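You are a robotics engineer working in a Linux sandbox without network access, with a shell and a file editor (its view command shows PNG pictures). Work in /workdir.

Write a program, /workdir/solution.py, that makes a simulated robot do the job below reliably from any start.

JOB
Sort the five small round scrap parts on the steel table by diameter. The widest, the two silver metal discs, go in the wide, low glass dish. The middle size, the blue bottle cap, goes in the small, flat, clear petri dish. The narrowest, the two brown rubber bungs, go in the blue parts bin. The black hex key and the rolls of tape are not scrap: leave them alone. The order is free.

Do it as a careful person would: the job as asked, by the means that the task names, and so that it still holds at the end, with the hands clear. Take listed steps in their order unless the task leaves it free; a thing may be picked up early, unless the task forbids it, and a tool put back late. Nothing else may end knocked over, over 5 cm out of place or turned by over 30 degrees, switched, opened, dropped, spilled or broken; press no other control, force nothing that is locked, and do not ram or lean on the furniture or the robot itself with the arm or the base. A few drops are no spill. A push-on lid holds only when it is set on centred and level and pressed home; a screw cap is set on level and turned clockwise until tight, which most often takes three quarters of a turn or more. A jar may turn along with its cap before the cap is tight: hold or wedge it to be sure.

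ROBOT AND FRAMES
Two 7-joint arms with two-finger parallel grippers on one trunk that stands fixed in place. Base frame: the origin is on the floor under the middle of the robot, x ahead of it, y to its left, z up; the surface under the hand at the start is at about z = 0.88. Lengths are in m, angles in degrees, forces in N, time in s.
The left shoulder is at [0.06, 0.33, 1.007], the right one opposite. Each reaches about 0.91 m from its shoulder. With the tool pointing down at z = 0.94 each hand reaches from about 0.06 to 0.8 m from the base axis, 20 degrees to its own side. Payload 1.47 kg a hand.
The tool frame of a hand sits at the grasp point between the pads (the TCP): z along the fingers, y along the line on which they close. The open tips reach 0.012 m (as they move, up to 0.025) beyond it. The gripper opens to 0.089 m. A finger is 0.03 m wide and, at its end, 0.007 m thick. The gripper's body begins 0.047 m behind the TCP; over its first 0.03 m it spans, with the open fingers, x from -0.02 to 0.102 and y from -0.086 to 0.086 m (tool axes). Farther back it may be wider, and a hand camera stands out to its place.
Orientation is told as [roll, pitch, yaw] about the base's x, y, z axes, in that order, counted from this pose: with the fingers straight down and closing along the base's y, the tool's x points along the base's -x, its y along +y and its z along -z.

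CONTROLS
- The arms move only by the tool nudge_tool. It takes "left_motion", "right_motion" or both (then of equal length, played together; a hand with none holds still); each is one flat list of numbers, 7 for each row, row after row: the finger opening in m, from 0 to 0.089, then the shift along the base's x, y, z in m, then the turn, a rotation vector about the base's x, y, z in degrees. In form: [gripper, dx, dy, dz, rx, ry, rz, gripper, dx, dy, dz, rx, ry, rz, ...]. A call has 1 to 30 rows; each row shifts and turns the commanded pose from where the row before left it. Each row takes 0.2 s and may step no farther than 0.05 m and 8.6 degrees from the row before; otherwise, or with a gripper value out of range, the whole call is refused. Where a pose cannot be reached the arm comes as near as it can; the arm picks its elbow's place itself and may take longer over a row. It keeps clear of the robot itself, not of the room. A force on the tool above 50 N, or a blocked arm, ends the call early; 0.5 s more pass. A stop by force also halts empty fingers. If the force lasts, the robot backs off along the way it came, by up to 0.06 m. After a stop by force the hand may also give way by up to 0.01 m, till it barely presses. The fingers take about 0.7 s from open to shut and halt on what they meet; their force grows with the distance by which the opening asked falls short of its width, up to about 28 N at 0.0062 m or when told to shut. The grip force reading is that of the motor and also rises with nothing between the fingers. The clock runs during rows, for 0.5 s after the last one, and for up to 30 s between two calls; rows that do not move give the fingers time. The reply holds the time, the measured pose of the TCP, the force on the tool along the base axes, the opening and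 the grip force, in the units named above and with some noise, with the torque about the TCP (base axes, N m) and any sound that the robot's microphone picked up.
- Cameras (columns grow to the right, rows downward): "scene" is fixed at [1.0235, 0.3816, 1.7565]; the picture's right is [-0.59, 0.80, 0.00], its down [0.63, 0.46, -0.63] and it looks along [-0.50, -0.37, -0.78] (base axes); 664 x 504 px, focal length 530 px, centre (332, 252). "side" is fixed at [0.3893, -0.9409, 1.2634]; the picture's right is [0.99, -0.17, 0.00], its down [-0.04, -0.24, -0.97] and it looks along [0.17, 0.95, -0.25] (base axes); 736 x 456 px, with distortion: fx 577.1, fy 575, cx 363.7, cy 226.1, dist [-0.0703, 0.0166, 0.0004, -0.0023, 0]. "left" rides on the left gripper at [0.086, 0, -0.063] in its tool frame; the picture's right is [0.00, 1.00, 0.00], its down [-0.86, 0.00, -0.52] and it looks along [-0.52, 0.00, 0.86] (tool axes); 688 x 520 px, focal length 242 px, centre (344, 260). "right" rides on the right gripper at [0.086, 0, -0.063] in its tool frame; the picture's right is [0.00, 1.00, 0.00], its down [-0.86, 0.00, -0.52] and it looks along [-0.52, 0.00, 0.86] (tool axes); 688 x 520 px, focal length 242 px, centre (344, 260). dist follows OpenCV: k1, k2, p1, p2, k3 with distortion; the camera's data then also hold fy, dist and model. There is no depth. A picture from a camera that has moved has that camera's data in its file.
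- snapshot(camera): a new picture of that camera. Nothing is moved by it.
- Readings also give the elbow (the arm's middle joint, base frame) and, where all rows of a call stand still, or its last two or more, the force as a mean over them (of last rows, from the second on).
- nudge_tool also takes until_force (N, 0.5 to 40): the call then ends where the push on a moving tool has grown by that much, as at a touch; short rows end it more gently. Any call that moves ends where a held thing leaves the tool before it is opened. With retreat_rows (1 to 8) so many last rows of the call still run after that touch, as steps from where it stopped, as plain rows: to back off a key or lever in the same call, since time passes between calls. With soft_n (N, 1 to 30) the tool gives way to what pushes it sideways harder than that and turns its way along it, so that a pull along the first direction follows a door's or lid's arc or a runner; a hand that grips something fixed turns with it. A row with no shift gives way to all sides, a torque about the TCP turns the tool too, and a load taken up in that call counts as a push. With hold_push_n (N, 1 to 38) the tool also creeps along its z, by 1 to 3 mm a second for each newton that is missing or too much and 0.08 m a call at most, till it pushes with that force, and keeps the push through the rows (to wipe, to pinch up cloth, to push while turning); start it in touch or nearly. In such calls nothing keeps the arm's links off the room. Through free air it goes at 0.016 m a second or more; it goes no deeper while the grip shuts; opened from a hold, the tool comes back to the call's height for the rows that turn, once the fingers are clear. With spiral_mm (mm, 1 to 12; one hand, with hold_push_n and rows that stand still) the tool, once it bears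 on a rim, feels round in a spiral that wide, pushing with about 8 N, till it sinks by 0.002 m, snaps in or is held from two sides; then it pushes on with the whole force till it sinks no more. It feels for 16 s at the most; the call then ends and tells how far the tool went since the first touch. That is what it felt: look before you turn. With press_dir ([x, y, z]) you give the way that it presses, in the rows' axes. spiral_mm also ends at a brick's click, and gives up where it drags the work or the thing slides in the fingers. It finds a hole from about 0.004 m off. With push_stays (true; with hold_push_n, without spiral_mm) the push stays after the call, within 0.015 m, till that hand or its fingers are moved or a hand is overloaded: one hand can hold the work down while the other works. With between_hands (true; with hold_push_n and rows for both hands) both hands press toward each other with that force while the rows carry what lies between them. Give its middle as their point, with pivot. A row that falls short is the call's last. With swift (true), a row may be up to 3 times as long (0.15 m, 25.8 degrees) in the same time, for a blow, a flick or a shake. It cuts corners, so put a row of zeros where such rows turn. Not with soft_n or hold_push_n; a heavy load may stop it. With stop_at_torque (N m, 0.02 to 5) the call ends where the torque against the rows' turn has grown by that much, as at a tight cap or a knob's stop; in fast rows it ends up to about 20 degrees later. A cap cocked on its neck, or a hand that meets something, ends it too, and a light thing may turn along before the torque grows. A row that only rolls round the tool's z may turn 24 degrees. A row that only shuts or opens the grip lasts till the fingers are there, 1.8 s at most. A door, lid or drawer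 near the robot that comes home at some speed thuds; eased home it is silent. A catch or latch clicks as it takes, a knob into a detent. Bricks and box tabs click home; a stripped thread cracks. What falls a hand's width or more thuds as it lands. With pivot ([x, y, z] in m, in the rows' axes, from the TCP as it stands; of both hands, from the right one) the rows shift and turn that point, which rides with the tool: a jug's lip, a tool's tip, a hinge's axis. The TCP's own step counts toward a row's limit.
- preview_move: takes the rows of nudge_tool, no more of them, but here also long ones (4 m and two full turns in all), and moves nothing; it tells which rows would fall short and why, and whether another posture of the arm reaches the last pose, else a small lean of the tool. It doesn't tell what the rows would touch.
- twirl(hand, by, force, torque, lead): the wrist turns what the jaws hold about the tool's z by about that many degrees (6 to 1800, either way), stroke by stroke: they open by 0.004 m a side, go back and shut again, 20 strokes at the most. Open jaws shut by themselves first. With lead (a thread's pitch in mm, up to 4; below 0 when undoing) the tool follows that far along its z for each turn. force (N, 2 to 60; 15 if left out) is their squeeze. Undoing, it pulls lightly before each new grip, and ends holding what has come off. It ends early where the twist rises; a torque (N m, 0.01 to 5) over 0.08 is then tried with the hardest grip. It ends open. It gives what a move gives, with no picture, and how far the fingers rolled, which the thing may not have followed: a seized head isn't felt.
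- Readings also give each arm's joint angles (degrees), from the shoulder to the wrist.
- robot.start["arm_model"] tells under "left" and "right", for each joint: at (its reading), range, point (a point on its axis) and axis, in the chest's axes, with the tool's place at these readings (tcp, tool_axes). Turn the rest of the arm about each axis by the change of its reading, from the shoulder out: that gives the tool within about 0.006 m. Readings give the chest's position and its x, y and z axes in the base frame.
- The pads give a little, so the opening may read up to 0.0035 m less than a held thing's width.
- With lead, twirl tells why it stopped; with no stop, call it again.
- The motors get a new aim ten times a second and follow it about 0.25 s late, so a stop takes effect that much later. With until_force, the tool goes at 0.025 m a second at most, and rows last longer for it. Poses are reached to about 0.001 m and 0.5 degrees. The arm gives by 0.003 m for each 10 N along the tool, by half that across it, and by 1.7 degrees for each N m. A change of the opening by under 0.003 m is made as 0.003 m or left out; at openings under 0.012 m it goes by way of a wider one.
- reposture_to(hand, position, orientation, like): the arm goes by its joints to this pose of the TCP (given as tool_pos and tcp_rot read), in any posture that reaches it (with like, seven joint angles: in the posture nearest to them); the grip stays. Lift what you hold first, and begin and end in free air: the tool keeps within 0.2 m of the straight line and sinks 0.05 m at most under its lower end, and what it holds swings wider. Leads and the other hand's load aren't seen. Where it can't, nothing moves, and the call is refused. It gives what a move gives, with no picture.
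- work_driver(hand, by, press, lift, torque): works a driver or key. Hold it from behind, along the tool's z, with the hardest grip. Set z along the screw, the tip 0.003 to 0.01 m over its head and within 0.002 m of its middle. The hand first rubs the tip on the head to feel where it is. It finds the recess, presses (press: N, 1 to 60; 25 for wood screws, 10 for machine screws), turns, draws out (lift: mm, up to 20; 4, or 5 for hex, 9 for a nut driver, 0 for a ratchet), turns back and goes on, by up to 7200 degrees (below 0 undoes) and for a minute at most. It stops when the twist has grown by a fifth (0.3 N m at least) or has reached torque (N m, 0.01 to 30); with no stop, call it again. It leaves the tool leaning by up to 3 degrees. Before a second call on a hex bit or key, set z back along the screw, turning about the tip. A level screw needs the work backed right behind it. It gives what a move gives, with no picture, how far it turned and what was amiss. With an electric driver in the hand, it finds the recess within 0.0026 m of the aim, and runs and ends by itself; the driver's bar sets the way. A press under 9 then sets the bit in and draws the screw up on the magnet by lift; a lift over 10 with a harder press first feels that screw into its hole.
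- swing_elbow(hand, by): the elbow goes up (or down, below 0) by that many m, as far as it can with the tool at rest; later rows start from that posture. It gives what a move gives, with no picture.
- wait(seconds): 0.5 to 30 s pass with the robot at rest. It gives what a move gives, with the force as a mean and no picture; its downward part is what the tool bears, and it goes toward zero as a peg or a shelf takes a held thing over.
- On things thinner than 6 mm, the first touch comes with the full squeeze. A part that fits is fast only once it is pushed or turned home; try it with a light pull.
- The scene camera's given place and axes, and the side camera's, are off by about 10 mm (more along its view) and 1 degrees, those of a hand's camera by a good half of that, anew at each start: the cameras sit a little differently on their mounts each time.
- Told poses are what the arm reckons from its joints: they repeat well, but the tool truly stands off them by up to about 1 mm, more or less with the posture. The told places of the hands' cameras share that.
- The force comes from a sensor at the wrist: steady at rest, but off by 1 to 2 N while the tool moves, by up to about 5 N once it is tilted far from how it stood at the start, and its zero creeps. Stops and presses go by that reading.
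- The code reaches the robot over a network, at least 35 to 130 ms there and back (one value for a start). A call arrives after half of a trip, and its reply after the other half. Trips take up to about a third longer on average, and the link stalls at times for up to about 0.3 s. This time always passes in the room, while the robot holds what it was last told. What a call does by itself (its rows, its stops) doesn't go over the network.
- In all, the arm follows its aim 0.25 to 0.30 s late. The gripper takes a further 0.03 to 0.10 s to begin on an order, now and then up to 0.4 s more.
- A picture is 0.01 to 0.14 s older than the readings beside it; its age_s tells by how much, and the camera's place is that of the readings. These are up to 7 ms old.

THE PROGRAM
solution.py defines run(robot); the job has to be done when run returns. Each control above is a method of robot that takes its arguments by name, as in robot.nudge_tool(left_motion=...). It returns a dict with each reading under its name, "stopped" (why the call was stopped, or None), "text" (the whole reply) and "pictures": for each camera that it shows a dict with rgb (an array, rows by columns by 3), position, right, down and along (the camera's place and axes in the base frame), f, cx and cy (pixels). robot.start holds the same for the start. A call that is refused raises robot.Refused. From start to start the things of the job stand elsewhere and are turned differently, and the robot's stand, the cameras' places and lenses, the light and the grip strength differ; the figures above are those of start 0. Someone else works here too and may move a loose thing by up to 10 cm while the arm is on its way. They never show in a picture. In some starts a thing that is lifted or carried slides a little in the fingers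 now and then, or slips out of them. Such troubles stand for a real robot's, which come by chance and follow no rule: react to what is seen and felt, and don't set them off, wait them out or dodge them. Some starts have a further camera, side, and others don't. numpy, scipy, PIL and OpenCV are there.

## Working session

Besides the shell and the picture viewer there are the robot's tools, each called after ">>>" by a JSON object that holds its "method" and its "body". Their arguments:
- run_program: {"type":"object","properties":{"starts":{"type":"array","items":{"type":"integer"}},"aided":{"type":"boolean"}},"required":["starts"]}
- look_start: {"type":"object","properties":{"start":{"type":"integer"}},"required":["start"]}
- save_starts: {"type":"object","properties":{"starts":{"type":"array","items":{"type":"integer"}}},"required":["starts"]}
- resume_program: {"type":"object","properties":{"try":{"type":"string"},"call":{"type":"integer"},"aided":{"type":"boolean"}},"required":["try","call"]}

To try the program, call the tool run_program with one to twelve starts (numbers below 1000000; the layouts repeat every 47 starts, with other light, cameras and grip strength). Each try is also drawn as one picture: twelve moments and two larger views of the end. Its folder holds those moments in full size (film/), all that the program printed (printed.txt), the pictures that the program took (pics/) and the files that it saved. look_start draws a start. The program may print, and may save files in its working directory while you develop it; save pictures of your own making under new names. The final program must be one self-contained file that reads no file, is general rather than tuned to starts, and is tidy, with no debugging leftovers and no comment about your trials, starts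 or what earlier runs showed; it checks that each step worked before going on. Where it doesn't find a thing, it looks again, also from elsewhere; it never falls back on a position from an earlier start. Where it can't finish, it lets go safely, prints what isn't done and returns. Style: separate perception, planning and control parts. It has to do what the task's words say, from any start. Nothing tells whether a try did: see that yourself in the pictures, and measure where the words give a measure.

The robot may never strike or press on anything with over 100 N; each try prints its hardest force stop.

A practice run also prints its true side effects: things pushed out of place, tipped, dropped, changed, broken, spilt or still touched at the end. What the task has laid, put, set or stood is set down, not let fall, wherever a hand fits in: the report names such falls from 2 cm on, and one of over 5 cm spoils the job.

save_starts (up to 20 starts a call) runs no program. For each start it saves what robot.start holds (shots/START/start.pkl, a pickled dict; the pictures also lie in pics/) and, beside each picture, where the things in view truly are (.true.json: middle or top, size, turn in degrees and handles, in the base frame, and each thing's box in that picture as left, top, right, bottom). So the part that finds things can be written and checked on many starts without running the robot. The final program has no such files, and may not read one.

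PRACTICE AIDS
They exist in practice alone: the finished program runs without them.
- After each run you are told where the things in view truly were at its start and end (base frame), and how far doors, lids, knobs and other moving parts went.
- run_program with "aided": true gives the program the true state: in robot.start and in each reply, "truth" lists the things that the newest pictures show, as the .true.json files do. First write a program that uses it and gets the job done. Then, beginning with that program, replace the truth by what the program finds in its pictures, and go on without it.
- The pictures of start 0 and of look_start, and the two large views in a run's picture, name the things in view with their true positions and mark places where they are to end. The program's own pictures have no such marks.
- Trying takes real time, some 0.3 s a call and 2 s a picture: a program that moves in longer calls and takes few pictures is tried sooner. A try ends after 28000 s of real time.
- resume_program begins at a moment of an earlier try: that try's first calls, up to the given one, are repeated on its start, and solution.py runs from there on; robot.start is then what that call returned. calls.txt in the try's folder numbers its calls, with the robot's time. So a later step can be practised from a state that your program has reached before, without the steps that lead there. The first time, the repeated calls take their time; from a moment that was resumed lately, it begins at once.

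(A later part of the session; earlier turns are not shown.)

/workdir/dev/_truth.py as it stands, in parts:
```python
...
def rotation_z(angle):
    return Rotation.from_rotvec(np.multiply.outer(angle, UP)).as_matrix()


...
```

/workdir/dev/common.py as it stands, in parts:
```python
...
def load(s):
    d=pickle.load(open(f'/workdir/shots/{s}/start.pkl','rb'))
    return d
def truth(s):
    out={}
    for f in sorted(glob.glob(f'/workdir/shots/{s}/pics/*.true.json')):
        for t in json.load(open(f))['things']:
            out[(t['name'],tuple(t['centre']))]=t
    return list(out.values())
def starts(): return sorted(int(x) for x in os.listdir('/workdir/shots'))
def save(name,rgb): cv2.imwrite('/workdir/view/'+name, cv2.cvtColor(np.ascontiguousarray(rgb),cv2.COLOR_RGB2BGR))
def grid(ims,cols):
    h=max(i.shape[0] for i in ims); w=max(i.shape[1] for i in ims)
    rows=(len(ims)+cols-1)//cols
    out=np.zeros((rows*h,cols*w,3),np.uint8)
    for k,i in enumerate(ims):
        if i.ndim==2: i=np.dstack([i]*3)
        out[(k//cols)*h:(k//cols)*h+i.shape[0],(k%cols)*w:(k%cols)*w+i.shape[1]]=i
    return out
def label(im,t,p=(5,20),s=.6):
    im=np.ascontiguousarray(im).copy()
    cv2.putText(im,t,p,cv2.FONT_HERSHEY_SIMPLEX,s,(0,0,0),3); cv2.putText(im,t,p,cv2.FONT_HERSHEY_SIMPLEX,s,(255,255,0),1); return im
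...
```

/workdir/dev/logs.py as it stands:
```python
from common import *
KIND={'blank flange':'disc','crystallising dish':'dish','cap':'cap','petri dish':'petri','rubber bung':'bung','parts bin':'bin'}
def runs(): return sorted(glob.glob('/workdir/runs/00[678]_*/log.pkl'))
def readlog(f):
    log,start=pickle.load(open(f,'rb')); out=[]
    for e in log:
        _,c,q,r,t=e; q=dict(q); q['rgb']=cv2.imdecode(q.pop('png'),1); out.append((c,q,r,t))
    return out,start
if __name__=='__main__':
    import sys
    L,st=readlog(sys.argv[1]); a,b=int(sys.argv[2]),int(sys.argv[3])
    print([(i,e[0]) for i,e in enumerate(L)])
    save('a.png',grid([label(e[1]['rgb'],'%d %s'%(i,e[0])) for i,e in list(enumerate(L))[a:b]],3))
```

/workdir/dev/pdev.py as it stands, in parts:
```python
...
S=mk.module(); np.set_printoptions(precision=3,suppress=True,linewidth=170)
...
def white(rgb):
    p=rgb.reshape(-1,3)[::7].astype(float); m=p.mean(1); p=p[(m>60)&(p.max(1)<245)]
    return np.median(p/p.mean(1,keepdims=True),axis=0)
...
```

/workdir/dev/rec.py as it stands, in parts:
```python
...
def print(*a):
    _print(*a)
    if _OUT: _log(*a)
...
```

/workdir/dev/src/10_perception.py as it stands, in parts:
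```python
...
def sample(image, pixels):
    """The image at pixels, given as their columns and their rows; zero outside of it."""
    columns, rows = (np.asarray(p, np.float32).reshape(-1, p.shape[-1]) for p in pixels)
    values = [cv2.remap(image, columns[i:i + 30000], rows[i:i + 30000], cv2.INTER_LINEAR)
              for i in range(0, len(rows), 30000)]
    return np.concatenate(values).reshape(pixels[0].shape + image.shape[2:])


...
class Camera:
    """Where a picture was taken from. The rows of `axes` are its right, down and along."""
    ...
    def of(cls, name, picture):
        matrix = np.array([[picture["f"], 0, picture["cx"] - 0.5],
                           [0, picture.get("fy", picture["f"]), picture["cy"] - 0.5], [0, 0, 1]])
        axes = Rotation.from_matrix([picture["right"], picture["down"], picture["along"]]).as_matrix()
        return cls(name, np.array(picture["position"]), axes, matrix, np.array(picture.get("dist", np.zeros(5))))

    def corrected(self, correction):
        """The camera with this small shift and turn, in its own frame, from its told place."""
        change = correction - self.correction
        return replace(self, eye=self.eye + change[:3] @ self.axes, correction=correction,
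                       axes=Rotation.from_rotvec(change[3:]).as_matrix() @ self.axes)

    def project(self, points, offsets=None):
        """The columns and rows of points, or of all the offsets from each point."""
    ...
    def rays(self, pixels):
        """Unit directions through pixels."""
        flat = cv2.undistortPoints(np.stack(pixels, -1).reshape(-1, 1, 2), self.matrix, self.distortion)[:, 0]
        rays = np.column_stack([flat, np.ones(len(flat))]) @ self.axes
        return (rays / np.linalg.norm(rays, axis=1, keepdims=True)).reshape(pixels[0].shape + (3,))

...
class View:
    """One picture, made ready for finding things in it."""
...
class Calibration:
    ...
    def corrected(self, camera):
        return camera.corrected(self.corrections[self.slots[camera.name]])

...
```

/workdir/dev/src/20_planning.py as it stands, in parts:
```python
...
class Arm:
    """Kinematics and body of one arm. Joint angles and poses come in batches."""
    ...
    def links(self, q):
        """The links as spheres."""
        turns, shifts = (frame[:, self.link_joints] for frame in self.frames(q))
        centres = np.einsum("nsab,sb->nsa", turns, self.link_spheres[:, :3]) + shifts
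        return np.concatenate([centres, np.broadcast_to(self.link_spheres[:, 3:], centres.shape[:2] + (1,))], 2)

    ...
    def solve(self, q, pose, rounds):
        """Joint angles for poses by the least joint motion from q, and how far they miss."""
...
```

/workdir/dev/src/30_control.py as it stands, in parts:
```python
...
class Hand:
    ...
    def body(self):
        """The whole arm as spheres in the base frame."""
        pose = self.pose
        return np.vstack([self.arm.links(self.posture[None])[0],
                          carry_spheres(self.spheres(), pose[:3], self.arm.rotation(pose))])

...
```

View /workdir/runs/009_start18/film.png

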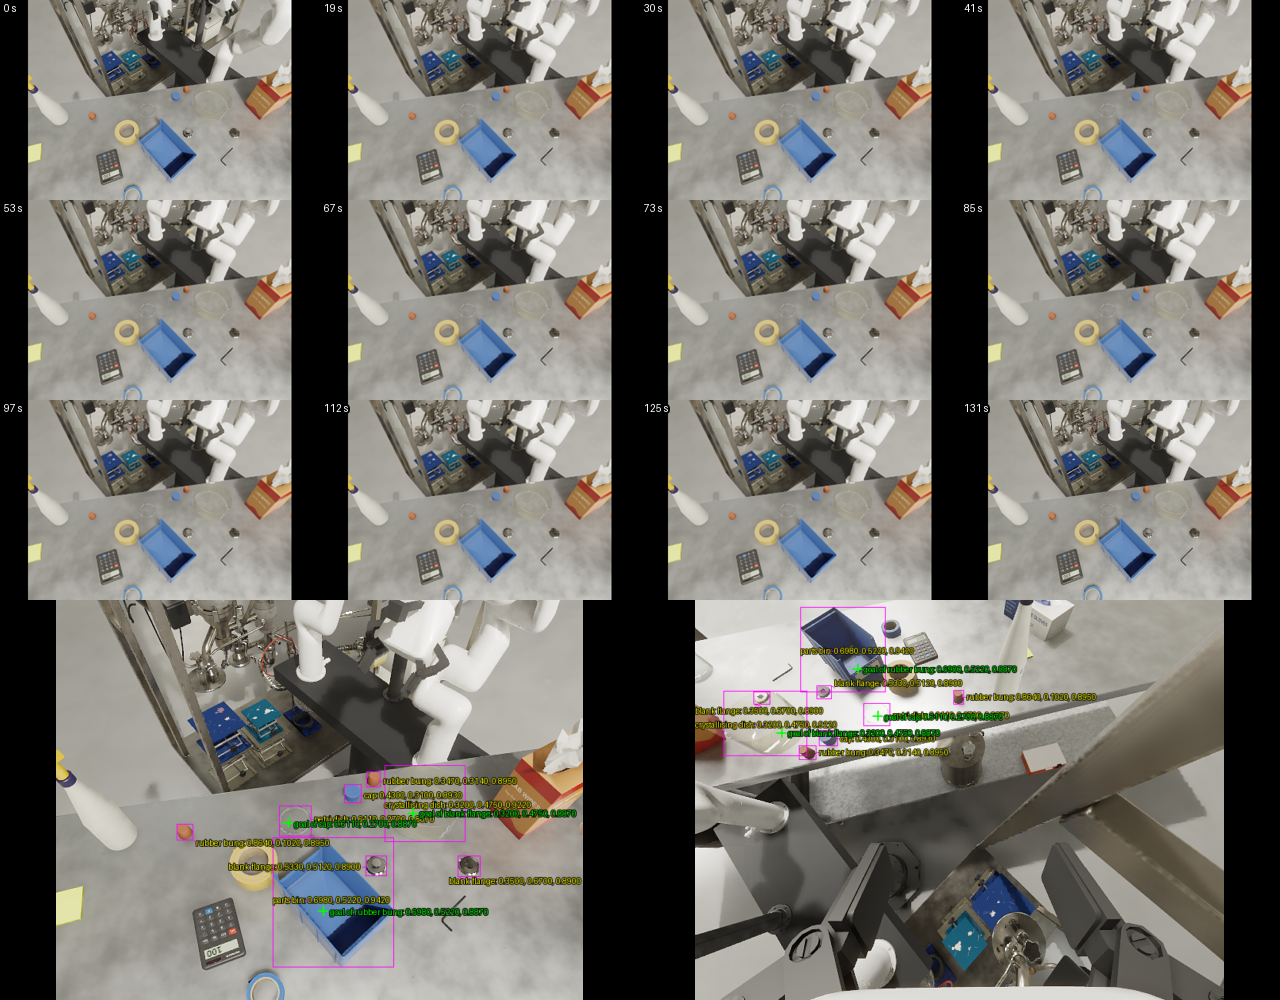

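```bash
cd /workdir/dev; cat common.py | head -30; python - <<'E'
from common import *
import os
for n in range(35):
    T=truth(n); c=[t for t in T if t['name']=='cap'][0]; s=load(n)
    print(n,c['centre'][:2],c['yaw'],list(s['pictures']),s['left_tool_pos'],s['right_tool_pos'],s['left_elbow'],s['right_elbow'])
E
```

```text
import pickle, json, glob, os, numpy as np, cv2
def load(s):
    d=pickle.load(open(f'/workdir/shots/{s}/start.pkl','rb'))
    return d
def truth(s):
    out={}
    for f in sorted(glob.glob(f'/workdir/shots/{s}/pics/*.true.json')):
        for t in json.load(open(f))['things']:
            out[(t['name'],tuple(t['centre']))]=t
    return list(out.values())
def starts(): return sorted(int(x) for x in os.listdir('/workdir/shots'))
def save(name,rgb): cv2.imwrite('/workdir/view/'+name, cv2.cvtColor(np.ascontiguousarray(rgb),cv2.COLOR_RGB2BGR))
def grid(ims,cols):
    h=max(i.shape[0] for i in ims); w=max(i.shape[1] for i in ims)
    rows=(len(ims)+cols-1)//cols
    out=np.zeros((rows*h,cols*w,3),np.uint8)
    for k,i in enumerate(ims):
        if i.ndim==2: i=np.dstack([i]*3)
        out[(k//cols)*h:(k//cols)*h+i.shape[0],(k%cols)*w:(k%cols)*w+i.shape[1]]=i
    return out
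def label(im,t,p=(5,20),s=.6):
    im=np.ascontiguousarray(im).copy()
    cv2.putText(im,t,p,cv2.FONT_HERSHEY_SIMPLEX,s,(0,0,0),3); cv2.putText(im,t,p,cv2.FONT_HERSHEY_SIMPLEX,s,(255,255,0),1); return im
def proj(p,X):
    d=np.asarray(X,float)-p['position']; z=d@p['along']; x=(d@p['right'])/z; y=(d@p['down'])/z
    if 'dist' in p:
        k1,k2,p1,p2,k3=p['dist']; r2=x*x+y*y; s=1+k1*r2+k2*r2*r2+k3*r2**3
        x,y=x*s+2*p1*x*y+p2*(r2+2*x*x),y*s+p1*(r2+2*y*y)+2*p2*x*y
    return np.stack([p['cx']+p['f']*x,p['cy']+p.get('fy',p['f'])*y],-1)
def rect(p,o,ex,ey,xr,yr,res,g=0.02):
0 [0.453, -0.014] -45.0 ['scene', 'right', 'left', 'side'] [0.3539, 0.168, 1.2324] [0.3691, -0.13, 1.2467] [0.0678, 0.4089, 1.294] [0.0672, -0.347, 1.3039]
1 [0.31, -0.38] -90.0 ['scene', 'right', 'left', 'side'] [0.3203, -0.0013, 1.1959] [0.3739, -0.5128, 1.2514] [0.073, 0.3111, 1.3038] [0.0709, -0.304, 1.303]
2 [0.488, -0.12] -45.0 ['scene', 'right', 'left', 'side'] [0.3045, 0.1012, 1.2818] [0.2838, -0.1489, 1.308] [0.0491, 0.335, 1.304] [0.038, -0.356, 1.3029]
3 [0.453, -0.085] -45.0 ['scene', 'right', 'left', 'side'] [0.3007, 0.1108, 1.2851] [0.3275, -0.2155, 1.2437] [0.0481, 0.3439, 1.3039] [0.042, -0.4357, 1.284]
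4 [0.453, -0.014] -45.0 ['scene', 'right', 'left', 'side'] [0.3383, 0.1967, 1.2711] [0.37, -0.128, 1.2418] [0.04, 0.3809, 1.2999] [0.0649, -0.346, 1.304]
5 [0.417, -0.049] -45.0 ['scene', 'right', 'left', 'side'] [0.3623, 0.1483, 1.2217] [0.335, -0.2021, 1.2748] [0.052, 0.3761, 1.301] [0.068, -0.4159, 1.292]
6 [0.453, -0.085] -45.0 ['scene', 'right', 'left', 'side'] [0.2884, 0.1389, 1.3159] [0.3701, -0.1278, 1.2473] [0.051, 0.3439, 1.304] [0.0649, -0.3401, 1.3039]
7 [0.453, -0.085] -45.0 ['scene', 'right', 'left', 'side'] [0.3006, 0.1109, 1.2674] [0.2945, -0.1264, 1.2779] [0.0358, 0.3501, 1.3028] [0.0349, -0.3581, 1.3019]
8 [0.453, -0.014] -45.0 ['scene', 'right', 'left', 'side'] [0.2829, 0.1507, 1.3099] [0.3668, -0.138, 1.1958] [0.0399, 0.357, 1.3031] [0.0551, -0.3831, 1.3]
9 [0.26, -0.43] -90.0 ['scene', 'right', 'left', 'side'] [0.3182, -0.0348, 1.196] [0.2563, -0.2962, 1.2983] [0.089, 0.289, 1.3] [0.0151, -0.4631, 1.2699]
10 [0.453, -0.085] -45.0 ['scene', 'right', 'left', 'side'] [0.3802, 0.0969, 1.2276] [0.3546, -0.1655, 1.2655] [0.0708, 0.323, 1.304] [0.0621, -0.368, 1.302]
11 [0.488, -0.12] -45.0 ['scene', 'right', 'left', 'side'] [0.4032, 0.5356, 1.2198] [0.3223, -0.2235, 1.2434] [0.077, 0.3261, 1.3041] [0.039, -0.442, 1.282]
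12 [0.453, -0.085] -45.0 ['scene', 'right', 'left', 'side'] [0.3045, 0.0999, 1.2945] [0.34, -0.1942, 1.2716] [0.0599, 0.3291, 1.3051] [0.0692, -0.409, 1.2939]
13 [0.488, -0.049] -45.0 ['scene', 'right', 'left', 'side'] [0.3547, 0.1657, 1.1965] [0.3537, -0.1684, 1.1961] [0.0372, 0.4, 1.295] [0.0461, -0.4132, 1.2921]
14 [0.453, -0.085] -45.0 ['scene', 'right', 'left', 'side'] [0.3084, 0.0856, 1.2756] [0.279, -0.1586, 1.3209] [0.0541, 0.3291, 1.3051] [0.0468, -0.3589, 1.3029]
15 [0.31, -0.38] -90.0 ['scene', 'right', 'left', 'side'] [0.3195, -0.0262, 1.1959] [0.2738, -0.3733, 1.3072] [0.0849, 0.295, 1.301] [0.032, -0.208, 1.277]
16 [0.453, -0.085] -45.0 ['scene', 'right', 'left', 'side'] [0.3011, 0.1085, 1.2943] [0.338, -0.198, 1.2673] [0.055, 0.3369, 1.305] [0.0801, -0.4261, 1.288]
17 [0.523, -0.085] -45.0 ['scene', 'right', 'left', 'side'] [0.3584, 0.5969, 1.2213] [0.3668, -0.1361, 1.1957] [0.064, 0.3459, 1.3039] [0.054, -0.3799, 1.3002]
18 [0.43, 0.31] 0.0 ['scene', 'right', 'left', 'side'] [0.2317, 0.3157, 1.3208] [0.3155, 0.0499, 1.196] [0.02, 0.4659, 1.269] [0.096, -0.2792, 1.2981]
19 [0.453, -0.156] -45.0 ['scene', 'right', 'left', 'side'] [0.4, 0.5409, 1.2366] [0.3272, -0.3299, 1.2361] [0.0828, 0.3359, 1.3039] [0.0741, -0.5261, 1.231]
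20 [0.453, -0.085] -45.0 ['scene', 'right', 'left', 'side'] [0.3055, 0.0954, 1.2896] [0.2861, -0.1447, 1.2891] [0.0561, 0.3259, 1.3049] [0.033, -0.367, 1.301]
21 [0.417, -0.049] -45.0 ['scene', 'right', 'left', 'side'] [0.3648, 0.1421, 1.1955] [0.3736, -0.1203, 1.196] [0.033, 0.3602, 1.3019] [0.056, -0.361, 1.303]
22 [0.453, 0.057] -45.0 ['scene', 'right', 'left', 'side'] [0.332, 0.2077, 1.2417] [0.2988, -0.1152, 1.2711] [0.036, 0.4219, 1.289] [0.0368, -0.353, 1.3031]
23 [0.453, -0.085] -45.0 ['scene', 'right', 'left', 'side'] [0.3084, 0.0868, 1.2941] [0.3271, -0.2144, 1.2505] [0.066, 0.319, 1.3038] [0.0539, -0.4399, 1.2831]
24 [0.417, -0.049] -45.0 ['scene', 'right', 'left', 'side'] [0.2964, 0.122, 1.2756] [0.2769, -0.1613, 1.32] [0.0359, 0.357, 1.3019] [0.0421, -0.36, 1.303]
25 [0.453, -0.085] -45.0 ['scene', 'right', 'left', 'side'] [0.3797, 0.0958, 1.1958] [0.2638, -0.1819, 1.3211] [0.0611, 0.3359, 1.3051] [0.033, -0.3779, 1.3002]
26 [0.417, -0.049] -45.0 ['scene', 'right', 'left', 'side'] [0.3473, 0.1818, 1.2363] [0.3549, -0.167, 1.196] [0.0321, 0.3839, 1.2981] [0.047, -0.411, 1.293]
27 [0.453, -0.085] -45.0 ['scene', 'right', 'left', 'side'] [0.3776, 0.1037, 1.2206] [0.3432, -0.1871, 1.2762] [0.066, 0.3321, 1.3049] [0.0639, -0.3901, 1.2981]
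28 [0.453, -0.085] -45.0 ['scene', 'right', 'left', 'side'] [0.3828, 0.0829, 1.1959] [0.3557, -0.1638, 1.2325] [0.065, 0.324, 1.305] [0.0559, -0.3929, 1.2982]
29 [0.453, -0.085] -45.0 ['scene', 'right', 'left', 'side'] [0.3891, 0.5583, 1.2362] [0.2855, -0.1455, 1.3146] [0.0901, 0.3259, 1.303] [0.0481, -0.3521, 1.3041]
30 [0.453, -0.085] -45.0 ['scene', 'right', 'left', 'side'] [0.3772, 0.1058, 1.2258] [0.2961, -0.1218, 1.2622] [0.064, 0.328, 1.3051] [0.03, -0.3611, 1.3012]
31 [0.26, -0.38] -90.0 ['scene', 'right', 'left', 'side'] [0.3195, -0.023, 1.2337] [0.3531, -0.5034, 1.2213] [0.0981, 0.2811, 1.2981] [0.0611, -0.2589, 1.2959]
32 [0.453, -0.085] -45.0 ['scene', 'right', 'left', 'side'] [0.2989, 0.1156, 1.2679] [0.2954, -0.1227, 1.2692] [0.0339, 0.353, 1.303] [0.0329, -0.3601, 1.302]
33 [0.417, -0.049] -45.0 ['scene', 'right', 'left', 'side'] [0.3536, 0.1692, 1.2668] [0.3691, -0.1326, 1.1962] [0.048, 0.3541, 1.3028] [0.055, -0.3761, 1.3009]
34 [0.453, -0.156] -45.0 ['scene', 'right', 'left', 'side'] [0.3012, 0.1095, 1.2718] [0.3271, -0.3298, 1.2294] [0.0371, 0.3459, 1.3031] [0.0031, -0.472, 1.262]
```

```bash
cd /workdir/dev; python - <<'E'
from common import *
s=load(18); ims=[label(p['rgb'],k) for k,p in s['pictures'].items()]
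print({k:(p['position'],p['along']) for k,p in s['pictures'].items()})
save('a.png',grid(ims,2))
E
```

```text
{'scene': (array([0.8943, 0.7371, 1.8125]), array([-0.3618, -0.4219, -0.8314])), 'right': (array([0.2291, 0.0502, 1.259 ]), array([ 5.153e-01,  7.000e-04, -8.570e-01])), 'left': (array([0.1459, 0.3153, 1.385 ]), array([ 5.160e-01,  7.000e-04, -8.566e-01])), 'side': (array([ 0.9709, -0.4136,  1.3565]), array([-0.5066,  0.7712, -0.3854]))}
```

View /workdir/view/a.png

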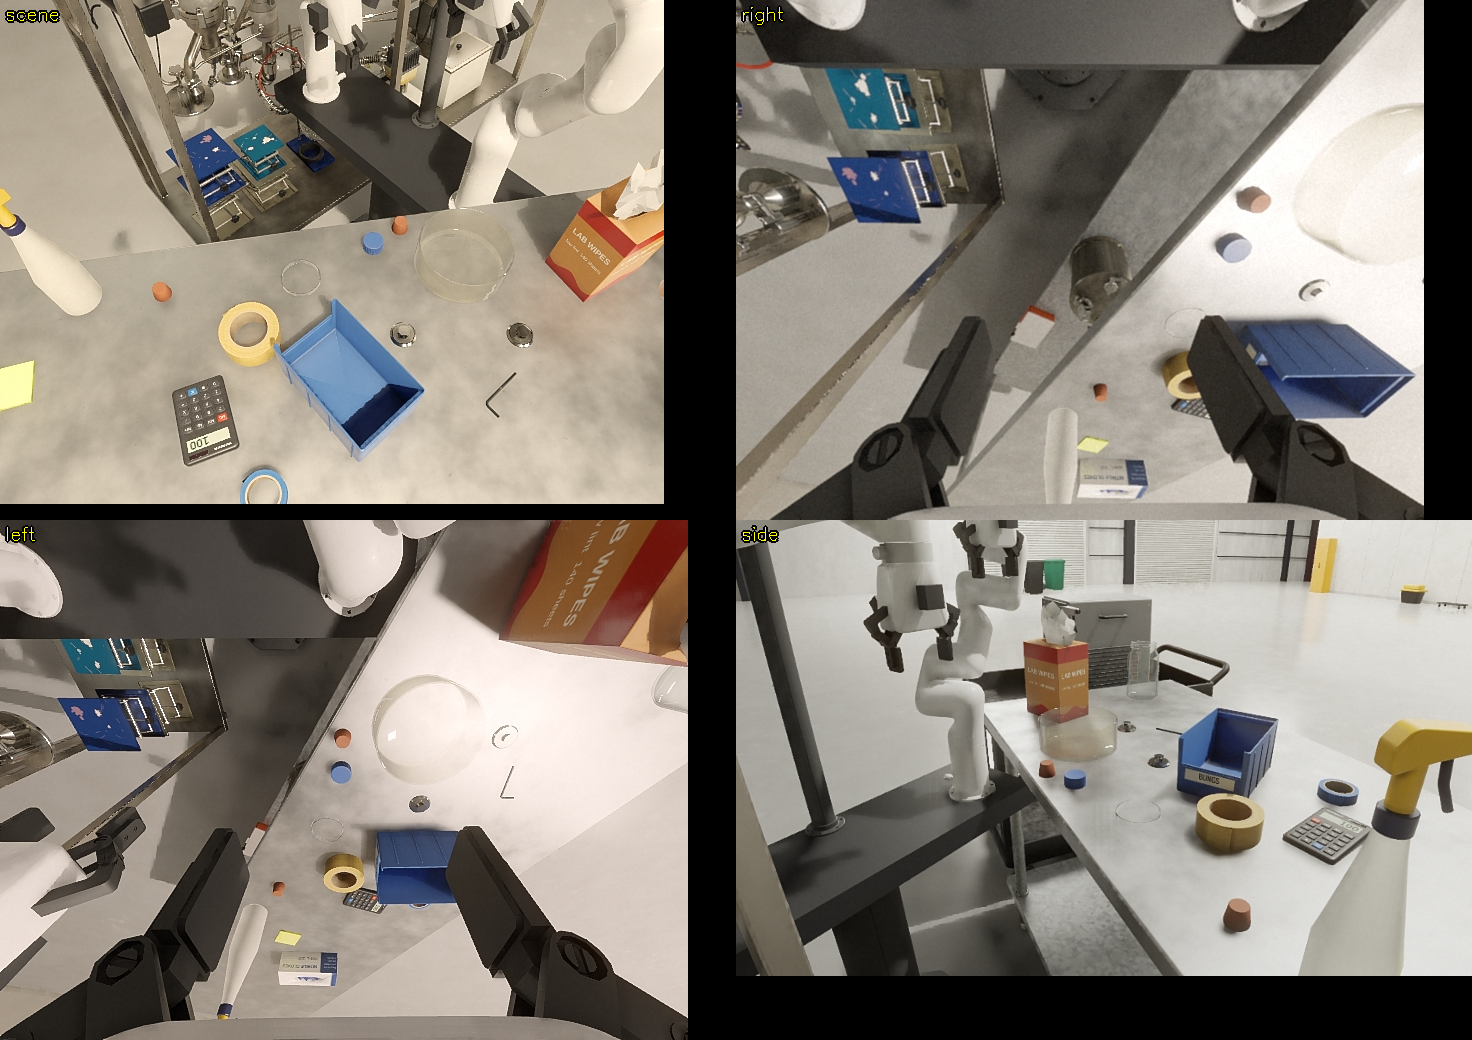

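```bash
cd /workdir/dev; cat > t4.py <<'E'
from pdev import *
s=load(18); C={k:S.Camera.of(k,p) for k,p in s['pictures'].items()}
def ray(c,u,v): return C[c].eye,C[c].rays((np.array([[u]],float),np.array([[v]],float)))[0,0]
def tri(*R):
    A=sum(np.eye(2)-np.outer(d[:2],d[:2])/(d[:2]@d[:2]) for e,d in R); b=sum((np.eye(2)-np.outer(d[:2],d[:2])/(d[:2]@d[:2]))@e[:2] for e,d in R); return np.linalg.solve(A,b)
post=tri(ray('right',267,203),ray('right',20,415),ray('left',227,209),ray('scene',213,240),ray('scene',125,0)); print(post)
e,d=ray('right',267,203); print(e+d*(post[0]-e[0])/d[0])
for uv in((160,195),(410,160),(520,75),(385,130)):
    e,d=ray('scene',*uv); print(uv,e+d*(.12-e[2])/d[2])
for uv in((0,275),(660,188)):
    e,d=ray('scene',*uv); print('edge',e+d*(.88-e[2])/d[2])
for n in (0,2,3,5,13,17,19,22,1,9,31):
    c=[t for t in truth(n) if t['name']=='cap'][0]; R=S.rotation_z(np.radians(c['yaw']))[:2,:2]
    print(n,c['centre'][:2]+R@(post-[.43,.31]))
E
python t4.py; python - <<'E'
import sys; sys.path.insert(0,'/workdir/dev')
from common import *
ims=[label(load(n)['pictures'][c]['rgb'],'%d %s'%(n,c)) for n in (17,19,1) for c in('scene','side','right')]
save('a.png',cv2.resize(grid(ims,3),None,fx=.75,fy=.75,interpolation=cv2.INTER_AREA))
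E
```

```text
[ 0.566 -0.313]
[ 0.566 -0.286  0.215]
(160, 195) [ 0.552 -0.87   0.12 ]
(410, 160) [-0.477 -0.279  0.12 ]
(520, 75) [-1.416 -0.337  0.12 ]
(385, 130) [-0.532 -0.509  0.12 ]
edge [ 1.097 -0.174  0.88 ]
edge [-0.275  0.662  0.88 ]
0 [ 0.109 -0.55 ]
2 [ 0.144 -0.656]
3 [ 0.109 -0.621]
5 [ 0.073 -0.585]
13 [ 0.144 -0.585]
17 [ 0.179 -0.621]
19 [ 0.109 -0.692]
22 [ 0.109 -0.479]
1 [-0.313 -0.516]
9 [-0.363 -0.566]
31 [-0.363 -0.516]
```

View /workdir/view/a.png

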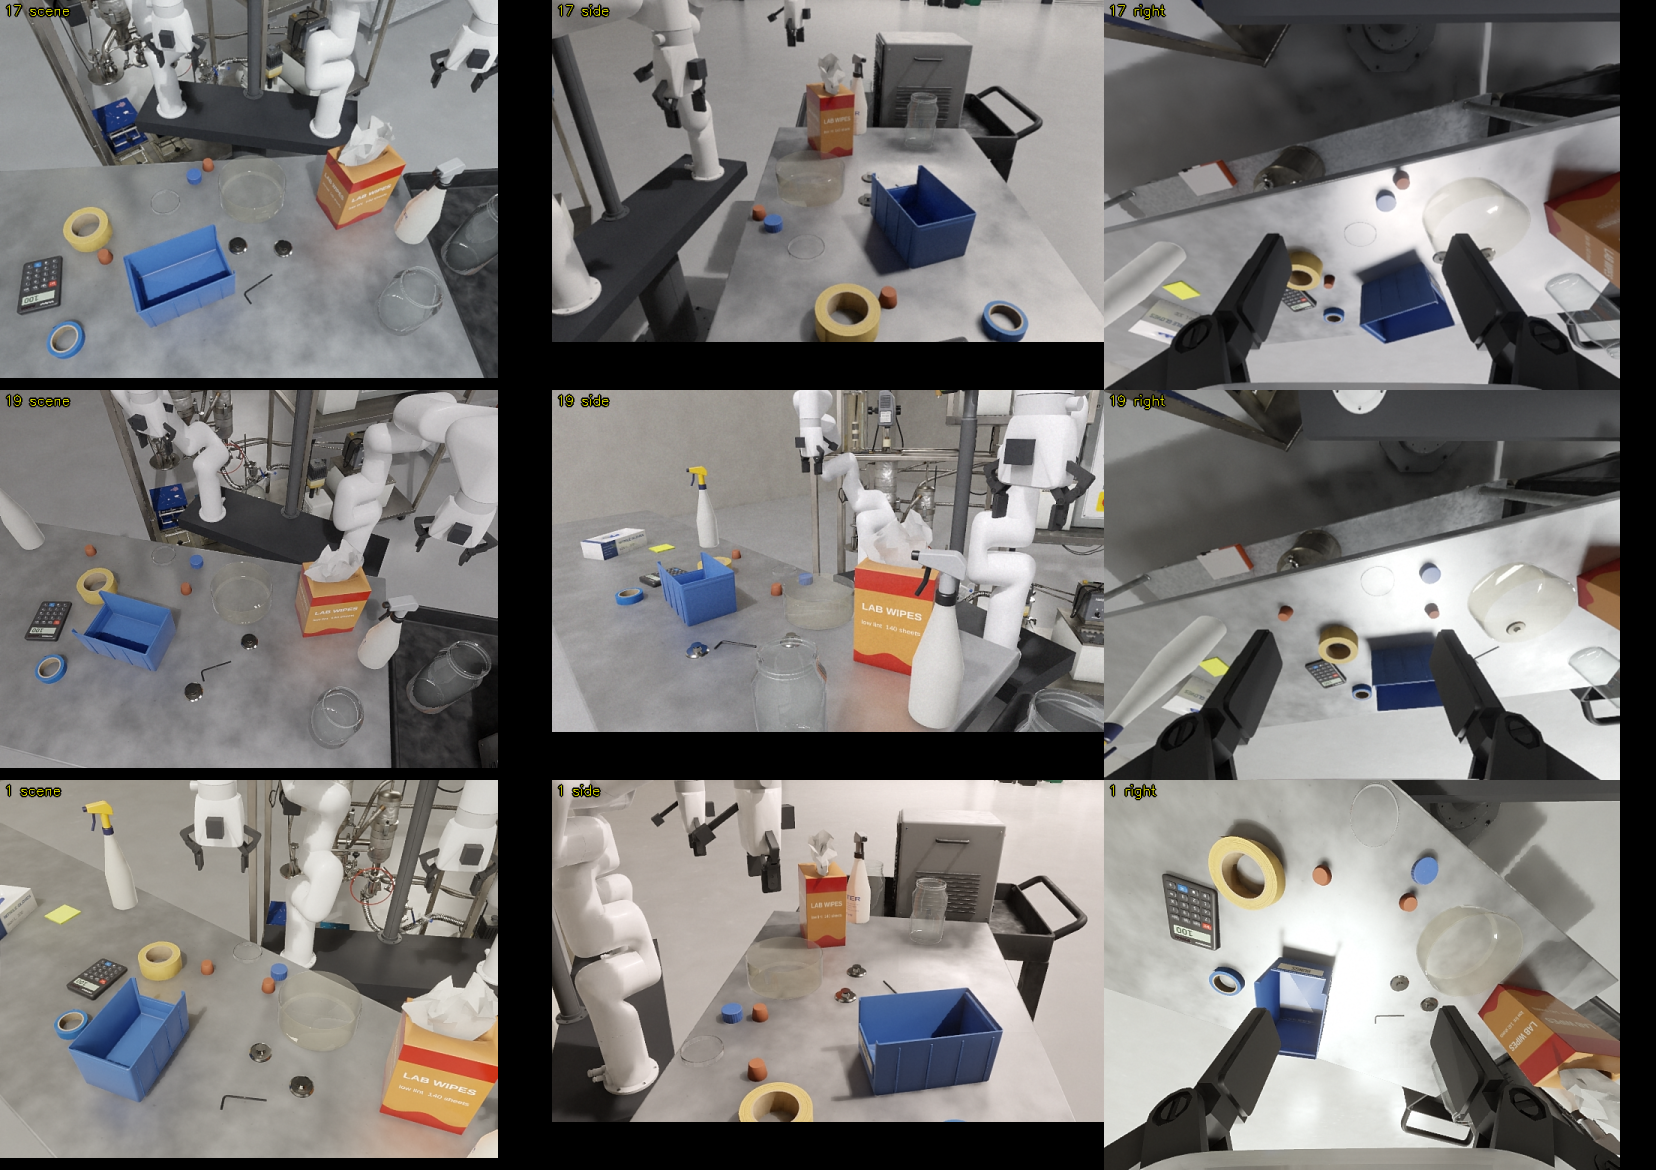

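```bash
cd /workdir/dev; cat > t5.py <<'E'
from pdev import *
s=load(18); A=S.Arm(s,'right')
calls,_=pickle.load(open('/workdir/runs/009_start18/calls.pkl','rb'))
for q in [s['right_joint angles']]+[c[2]['right_joint angles'] for c in calls[1:60:6]]:
    L=A.links(np.radians([q]))[0]; top=L[:,2]+L[:,3]; i=top.argmax(); print(np.round(q),'top',L[i],top.max().round(3),A.link_joints[i],'ymin',(L[:,1]-L[:,3]).min().round(3))
# rack drawn in the side pictures
post=np.array([.136,-.61]); ims=[]
for n in range(35):
    p=load(n)['pictures']['side']; c=[t for t in truth(n) if t['name']=='cap'][0]; R=S.rotation_z(np.radians(c['yaw']))[:2,:2]; o=np.array(c['centre'][:2])
    cam=S.Camera.of('side',p); P=np.array([[*(o+R@(post-[d,0])),z] for d in(0,1.04) for z in (1.0,1.2,1.4,1.5,1.6,1.7)])
    u,v=cam.project(P); ok=(u>0)&(u<736)&(v>0)&(v<456)&((P-cam.eye)@cam.axes[2]>.2)
    if ok[4] or ok[10]:
        im=p['rgb'].copy()
        for a,b,k in zip(u,v,ok):
            if k: cv2.circle(im,(int(a),int(b)),3,(255,0,0),-1)
        ims.append(label(im,str(n)))
print(len(ims)); save('a.png',grid(ims[:4],2))
E
python t5.py
```

```text
[  47.    2.   10.   77.   -0.  102. -124.] top [0.312 0.051 1.464 0.042] 1.506 5 ymin -0.38
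[ 11. -24. -18.  94.  33.  87. -59.] top [ 0.353 -0.431  1.518  0.042] 1.56 5 ymin -0.489
[  8. -25. -17.  97.  32.  80. -53.] top [ 0.338 -0.447  1.514  0.042] 1.556 5 ymin -0.498
[  7. -26. -16.  99.  32.  79. -52.] top [ 0.338 -0.447  1.507  0.042] 1.549 5 ymin -0.497
[  8. -24. -18.  97.  33.  79. -53.] top [ 0.345 -0.455  1.509  0.042] 1.551 5 ymin -0.504
[  8. -24. -18.  98.  33.  79. -53.] top [ 0.345 -0.456  1.507  0.042] 1.549 5 ymin -0.505
[  8. -24. -19.  97.  33.  79. -53.] top [ 0.344 -0.458  1.509  0.042] 1.551 5 ymin -0.507
[  8. -26. -18.  98.  32.  78. -53.] top [ 0.333 -0.453  1.511  0.042] 1.553 5 ymin -0.502
[  9. -26. -18.  98.  32.  78. -52.] top [ 0.333 -0.451  1.514  0.042] 1.556 5 ymin -0.502
[  9. -26. -18.  98.  32.  78. -52.] top [ 0.332 -0.452  1.516  0.042] 1.558 5 ymin -0.502
1
```

View /workdir/view/a.png

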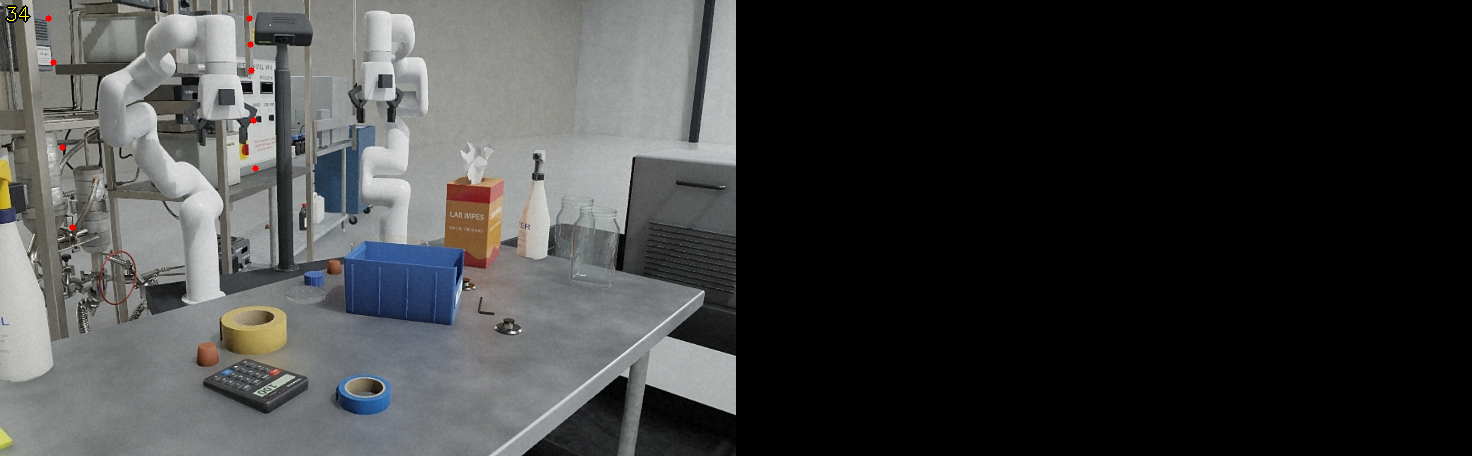

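```bash
cd /workdir/dev; sed -n 1,40p pcal.py | cut -c1-260; cat > t6.py <<'E'
from pcal import *
CAL=pickle.load(open('cal.pkl','rb')); print(list(CAL)[:20], type(CAL[list(CAL)[0]]))
E
python t6.py
```

```text
from pdev import *
from scipy.optimize import least_squares
def dataset():
    for f in runs():
        L,st=readlog(f); yield f.split('/')[-2],L,st
    for s in starts():
        st=load(s); yield 's%d'%s,[(c,p,st,truth(s)) for c,p in st['pictures'].items()],st
def calib(L,st):
    out={}
    for name in set(e[0] for e in L):
        E=[e for e in L if e[0]==name]; W=white(E[0][1]['rgb']); hand=name in S.SIDES
        if not hand: E=E[:2]
        V=[(S.Camera.of(c,p),S.View(S.Camera.of(c,p),p['rgb'],W,body(st,r,T)),things(T)) for c,p,r,T in E]
        cor=np.zeros(6); sig=np.repeat([.005,.009] if hand else [.012,.018],3)
        for reach in ((.025,.008,.004) if hand else (.06,.03,.008)):
            O=[]
            for cam,v,TH in V:
                v.camera=cam.corrected(cor)
                for th in TH:
                    if np.linalg.norm(v.camera.project(th.centre)-v.camera.matrix[:2,2])>420: continue
                    g,m,sh=v.fit(th,reach,[b for b in TH if b.kind=='bin' and b is not th])
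                    if sh>.55 and m>(.75 if th.kind in S.COLOUR else .55):
                        d=v.camera.axes@(g.centre-v.camera.eye); O.append((cam,th.centre,d/np.linalg.norm(d),.3*cam.pixel_size(th.centre)+(.0005 if th.kind in('cap','bung') else .002)))
            def res(c):
                r=[c/sig]
                for cam,X,d,s in O:
                    k=cam.corrected(c); e=k.axes@(X-k.eye); r.append((e-d*np.linalg.norm(e))/s)
                return np.concatenate(r)
            cor=least_squares(res,cor,loss='cauchy' if reach<.02 else 'soft_l1',f_scale=2,x_scale=sig).x
        out[name]=cor; r=res(cor)[6:].reshape(-1,3); out[name+'_q']=(len(O),round(float(np.median(np.linalg.norm(r,axis=1))),2) if len(O) else 9)
    return out
if __name__=='__main__':
    C={}
    for i,(n,L,st) in enumerate(dataset()):
        if i%2!=int(sys.argv[1]): continue
        C[n]=calib(L,st)
        if n[0]!='s': print(n,*['%s %s %s'%(k,(v*np.repeat([1e3,57.3],3)).round(1),C[n][k+'_q']) for k,v in sorted(C[n].items()) if k in('left','scene')],flush=True)
    pickle.dump(C,open('/tmp/cal%s.pkl'%sys.argv[1],'wb'))
['006_start0', '007_start14', '008_start10', '008_start12', '008_start2', '008_start4', '008_start7', '008_start9', 's1', 's3', 's5', 's7', 's9', 's11', 's13', 's15', 's17', 's19', 's21', 's23'] <class 'dict'>
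```

```bash
cd /workdir/dev; cat > t6.py <<'E'
from pcal import *
CAL=pickle.load(open('cal.pkl','rb'))
xs=np.arange(-1.3,1.0,.006); ys=np.arange(-1.4,.0,.006); G=np.stack(np.meshgrid(xs,ys,indexing='ij'),-1).reshape(-1,2)
bands=[(.35,.85),(.9,1.7)]; acc=np.zeros((2,len(G))); cnt=np.zeros((2,len(G)))
for n in starts():
    st=load(n); c=[t for t in truth(n) if t['name']=='cap'][0]; R=S.rotation_z(np.radians(c['yaw']))[:2,:2]; xy=np.array(c['centre'][:2])+G@R.T; B=body(st,st)
    for k,p in st['pictures'].items():
        cam=S.Camera.of(k,p).corrected(CAL['s%d'%n][k]); v=S.View(cam,p['rgb'],white(p['rgb']),B)
        for b,(lo,hi) in enumerate(bands):
            z=np.linspace(lo,hi,14); C=np.c_[xy,np.zeros(len(xy))]
            (x0,y0),(x1,y1)=(cam.project(C,np.outer(z+e,S.UP)) for e in(-.005,.005)); dx,dy=x1-x0,y1-y0
            e=S.sample(v.edges[0],(x0,y0)); o=S.sample(v.open,(x0,y0))*(((C[:,None]+np.outer(z,S.UP)-cam.eye)@cam.axes[2])>.15)
            m=(e[...,0]*(dy*dy-dx*dx)-2*e[...,1]*dx*dy)/(dx*dx+dy*dy+1e-6)
            acc[b]+=(m*o).sum(1); cnt[b]+=o.sum(1)
M=(acc/(cnt+30)).reshape(2,len(xs),len(ys)); ims=[]
for m in M:
    im=cv2.applyColorMap((np.clip(m/.45,0,1)*255).astype(np.uint8).T[::-1],cv2.COLORMAP_TURBO)[...,::-1]; im=cv2.resize(im,None,fx=2,fy=2,interpolation=0)
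    for x in np.arange(-1.2,1,.2): im=label(im,'%.1f'%x,(int((x+1.3)/.003)-10,14),.4)
    for y in np.arange(-1.2,0,.2): im=label(im,'%.1f'%y,(0,int(-y/.003)+4),.4)
    ims.append(im)
    from scipy import ndimage as nd
    g=nd.gaussian_filter(m,1.5); pk=np.argwhere((g==nd.maximum_filter(g,15))&(g>.2)); print([(round(xs[i],3),round(ys[j],3),round(g[i,j],2)) for i,j in pk])
save('a.png',grid(ims,2))
E
time python t6.py | sed 's/np.float64//g'
```

```text
Traceback (most recent call last):
  File "/workdir/dev/t6.py", line 8, in <module>
    cam=S.Camera.of(k,p).corrected(CAL['s%d'%n][k]); v=S.View(cam,p['rgb'],white(p['rgb']),B)
                                                       ~~~~~~^^^^^^^^^^^^^^^^^^^^^^^^^^^^^^^^
  File "/workdir/dev/_built.py", line 393, in __init__
    self.edges = [edge_field(image) * self.open[..., None], edge_field(cv2.pyrDown(image))]
                  ~~~~~~~~~~^^^^^^^
  File "/workdir/dev/_built.py", line 295, in edge_field
    gx, gy = (cv2.Scharr(image, cv2.CV_32F, *order, scale=1 / 32) for order in ((1, 0), (0, 1)))
    ^^^^^^
  File "/workdir/dev/_built.py", line 295, in <genexpr>
    gx, gy = (cv2.Scharr(image, cv2.CV_32F, *order, scale=1 / 32) for order in ((1, 0), (0, 1)))
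              ~~~~~~~~~~^^^^^^^^^^^^^^^^^^^^^^^^^^^^^^^^^^^^^^^^^
cv2.error: OpenCV(4.12.0) /io/opencv/modules/imgproc/src/filter.simd.hpp:3096: error: (-213:The function/feature is not implemented) Unsupported combination of buffer format (=22), and destination format (=21) in function 'getLinearColumnFilter'


real	0m0.623s
user	0m0.668s
sys	0m0.097s
```

View /workdir/view/a.png

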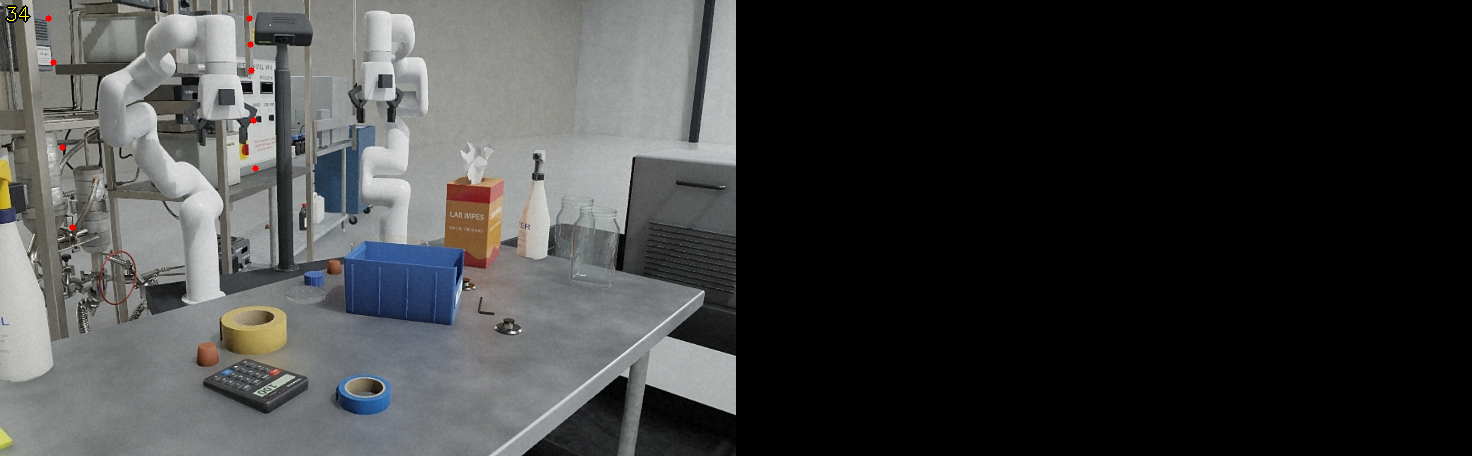

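```bash
cd /workdir/dev; sed -i "s/white(p\['rgb'\]),B/S.white_of(p['rgb']),B/" t6.py; time python t6.py | sed 's/np.float64//g'
```

```text
[((-1.252), (-0.428), (0.22)), ((-1.24), (-0.554), (0.23)), ((-0.796), (-0.692), (0.2)), ((-0.724), (-1.16), (0.32)), ((0.002), (-1.268), (0.21)), ((0.032), (-1.178), (0.22)), ((0.05), (-1.4), (0.21)), ((0.128), (-0.92), (0.29)), ((0.134), (-1.172), (0.52)), ((0.158), (-1.4), (0.55)), ((0.176), (-0.632), (0.37)), ((0.182), (-1.262), (0.52)), ((0.212), (-0.986), (0.36))]
[((-1.168), (-0.422), (0.23)), ((-1.15), (-1.124), (0.2)), ((-1.054), (-0.776), (0.22)), ((-1.036), (-0.722), (0.21)), ((-0.91), (-1.016), (0.23)), ((-0.724), (-0.62), (0.39)), ((-0.484), (-0.362), (0.24)), ((-0.466), (-0.308), (0.25)), ((0.05), (-1.016), (0.26)), ((0.056), (-1.13), (0.24)), ((0.128), (-0.884), (0.33)), ((0.14), (-1.124), (0.38)), ((0.176), (-1.31), (0.43)), ((0.176), (-0.632), (0.43)), ((0.2), (-0.896), (0.4)), ((0.218), (-1.01), (0.39)), ((0.56), (-0.35), (0.28)), ((0.608), (-0.296), (0.26))]
real	0m32.796s
user	0m58.634s
sys	0m1.498s
```

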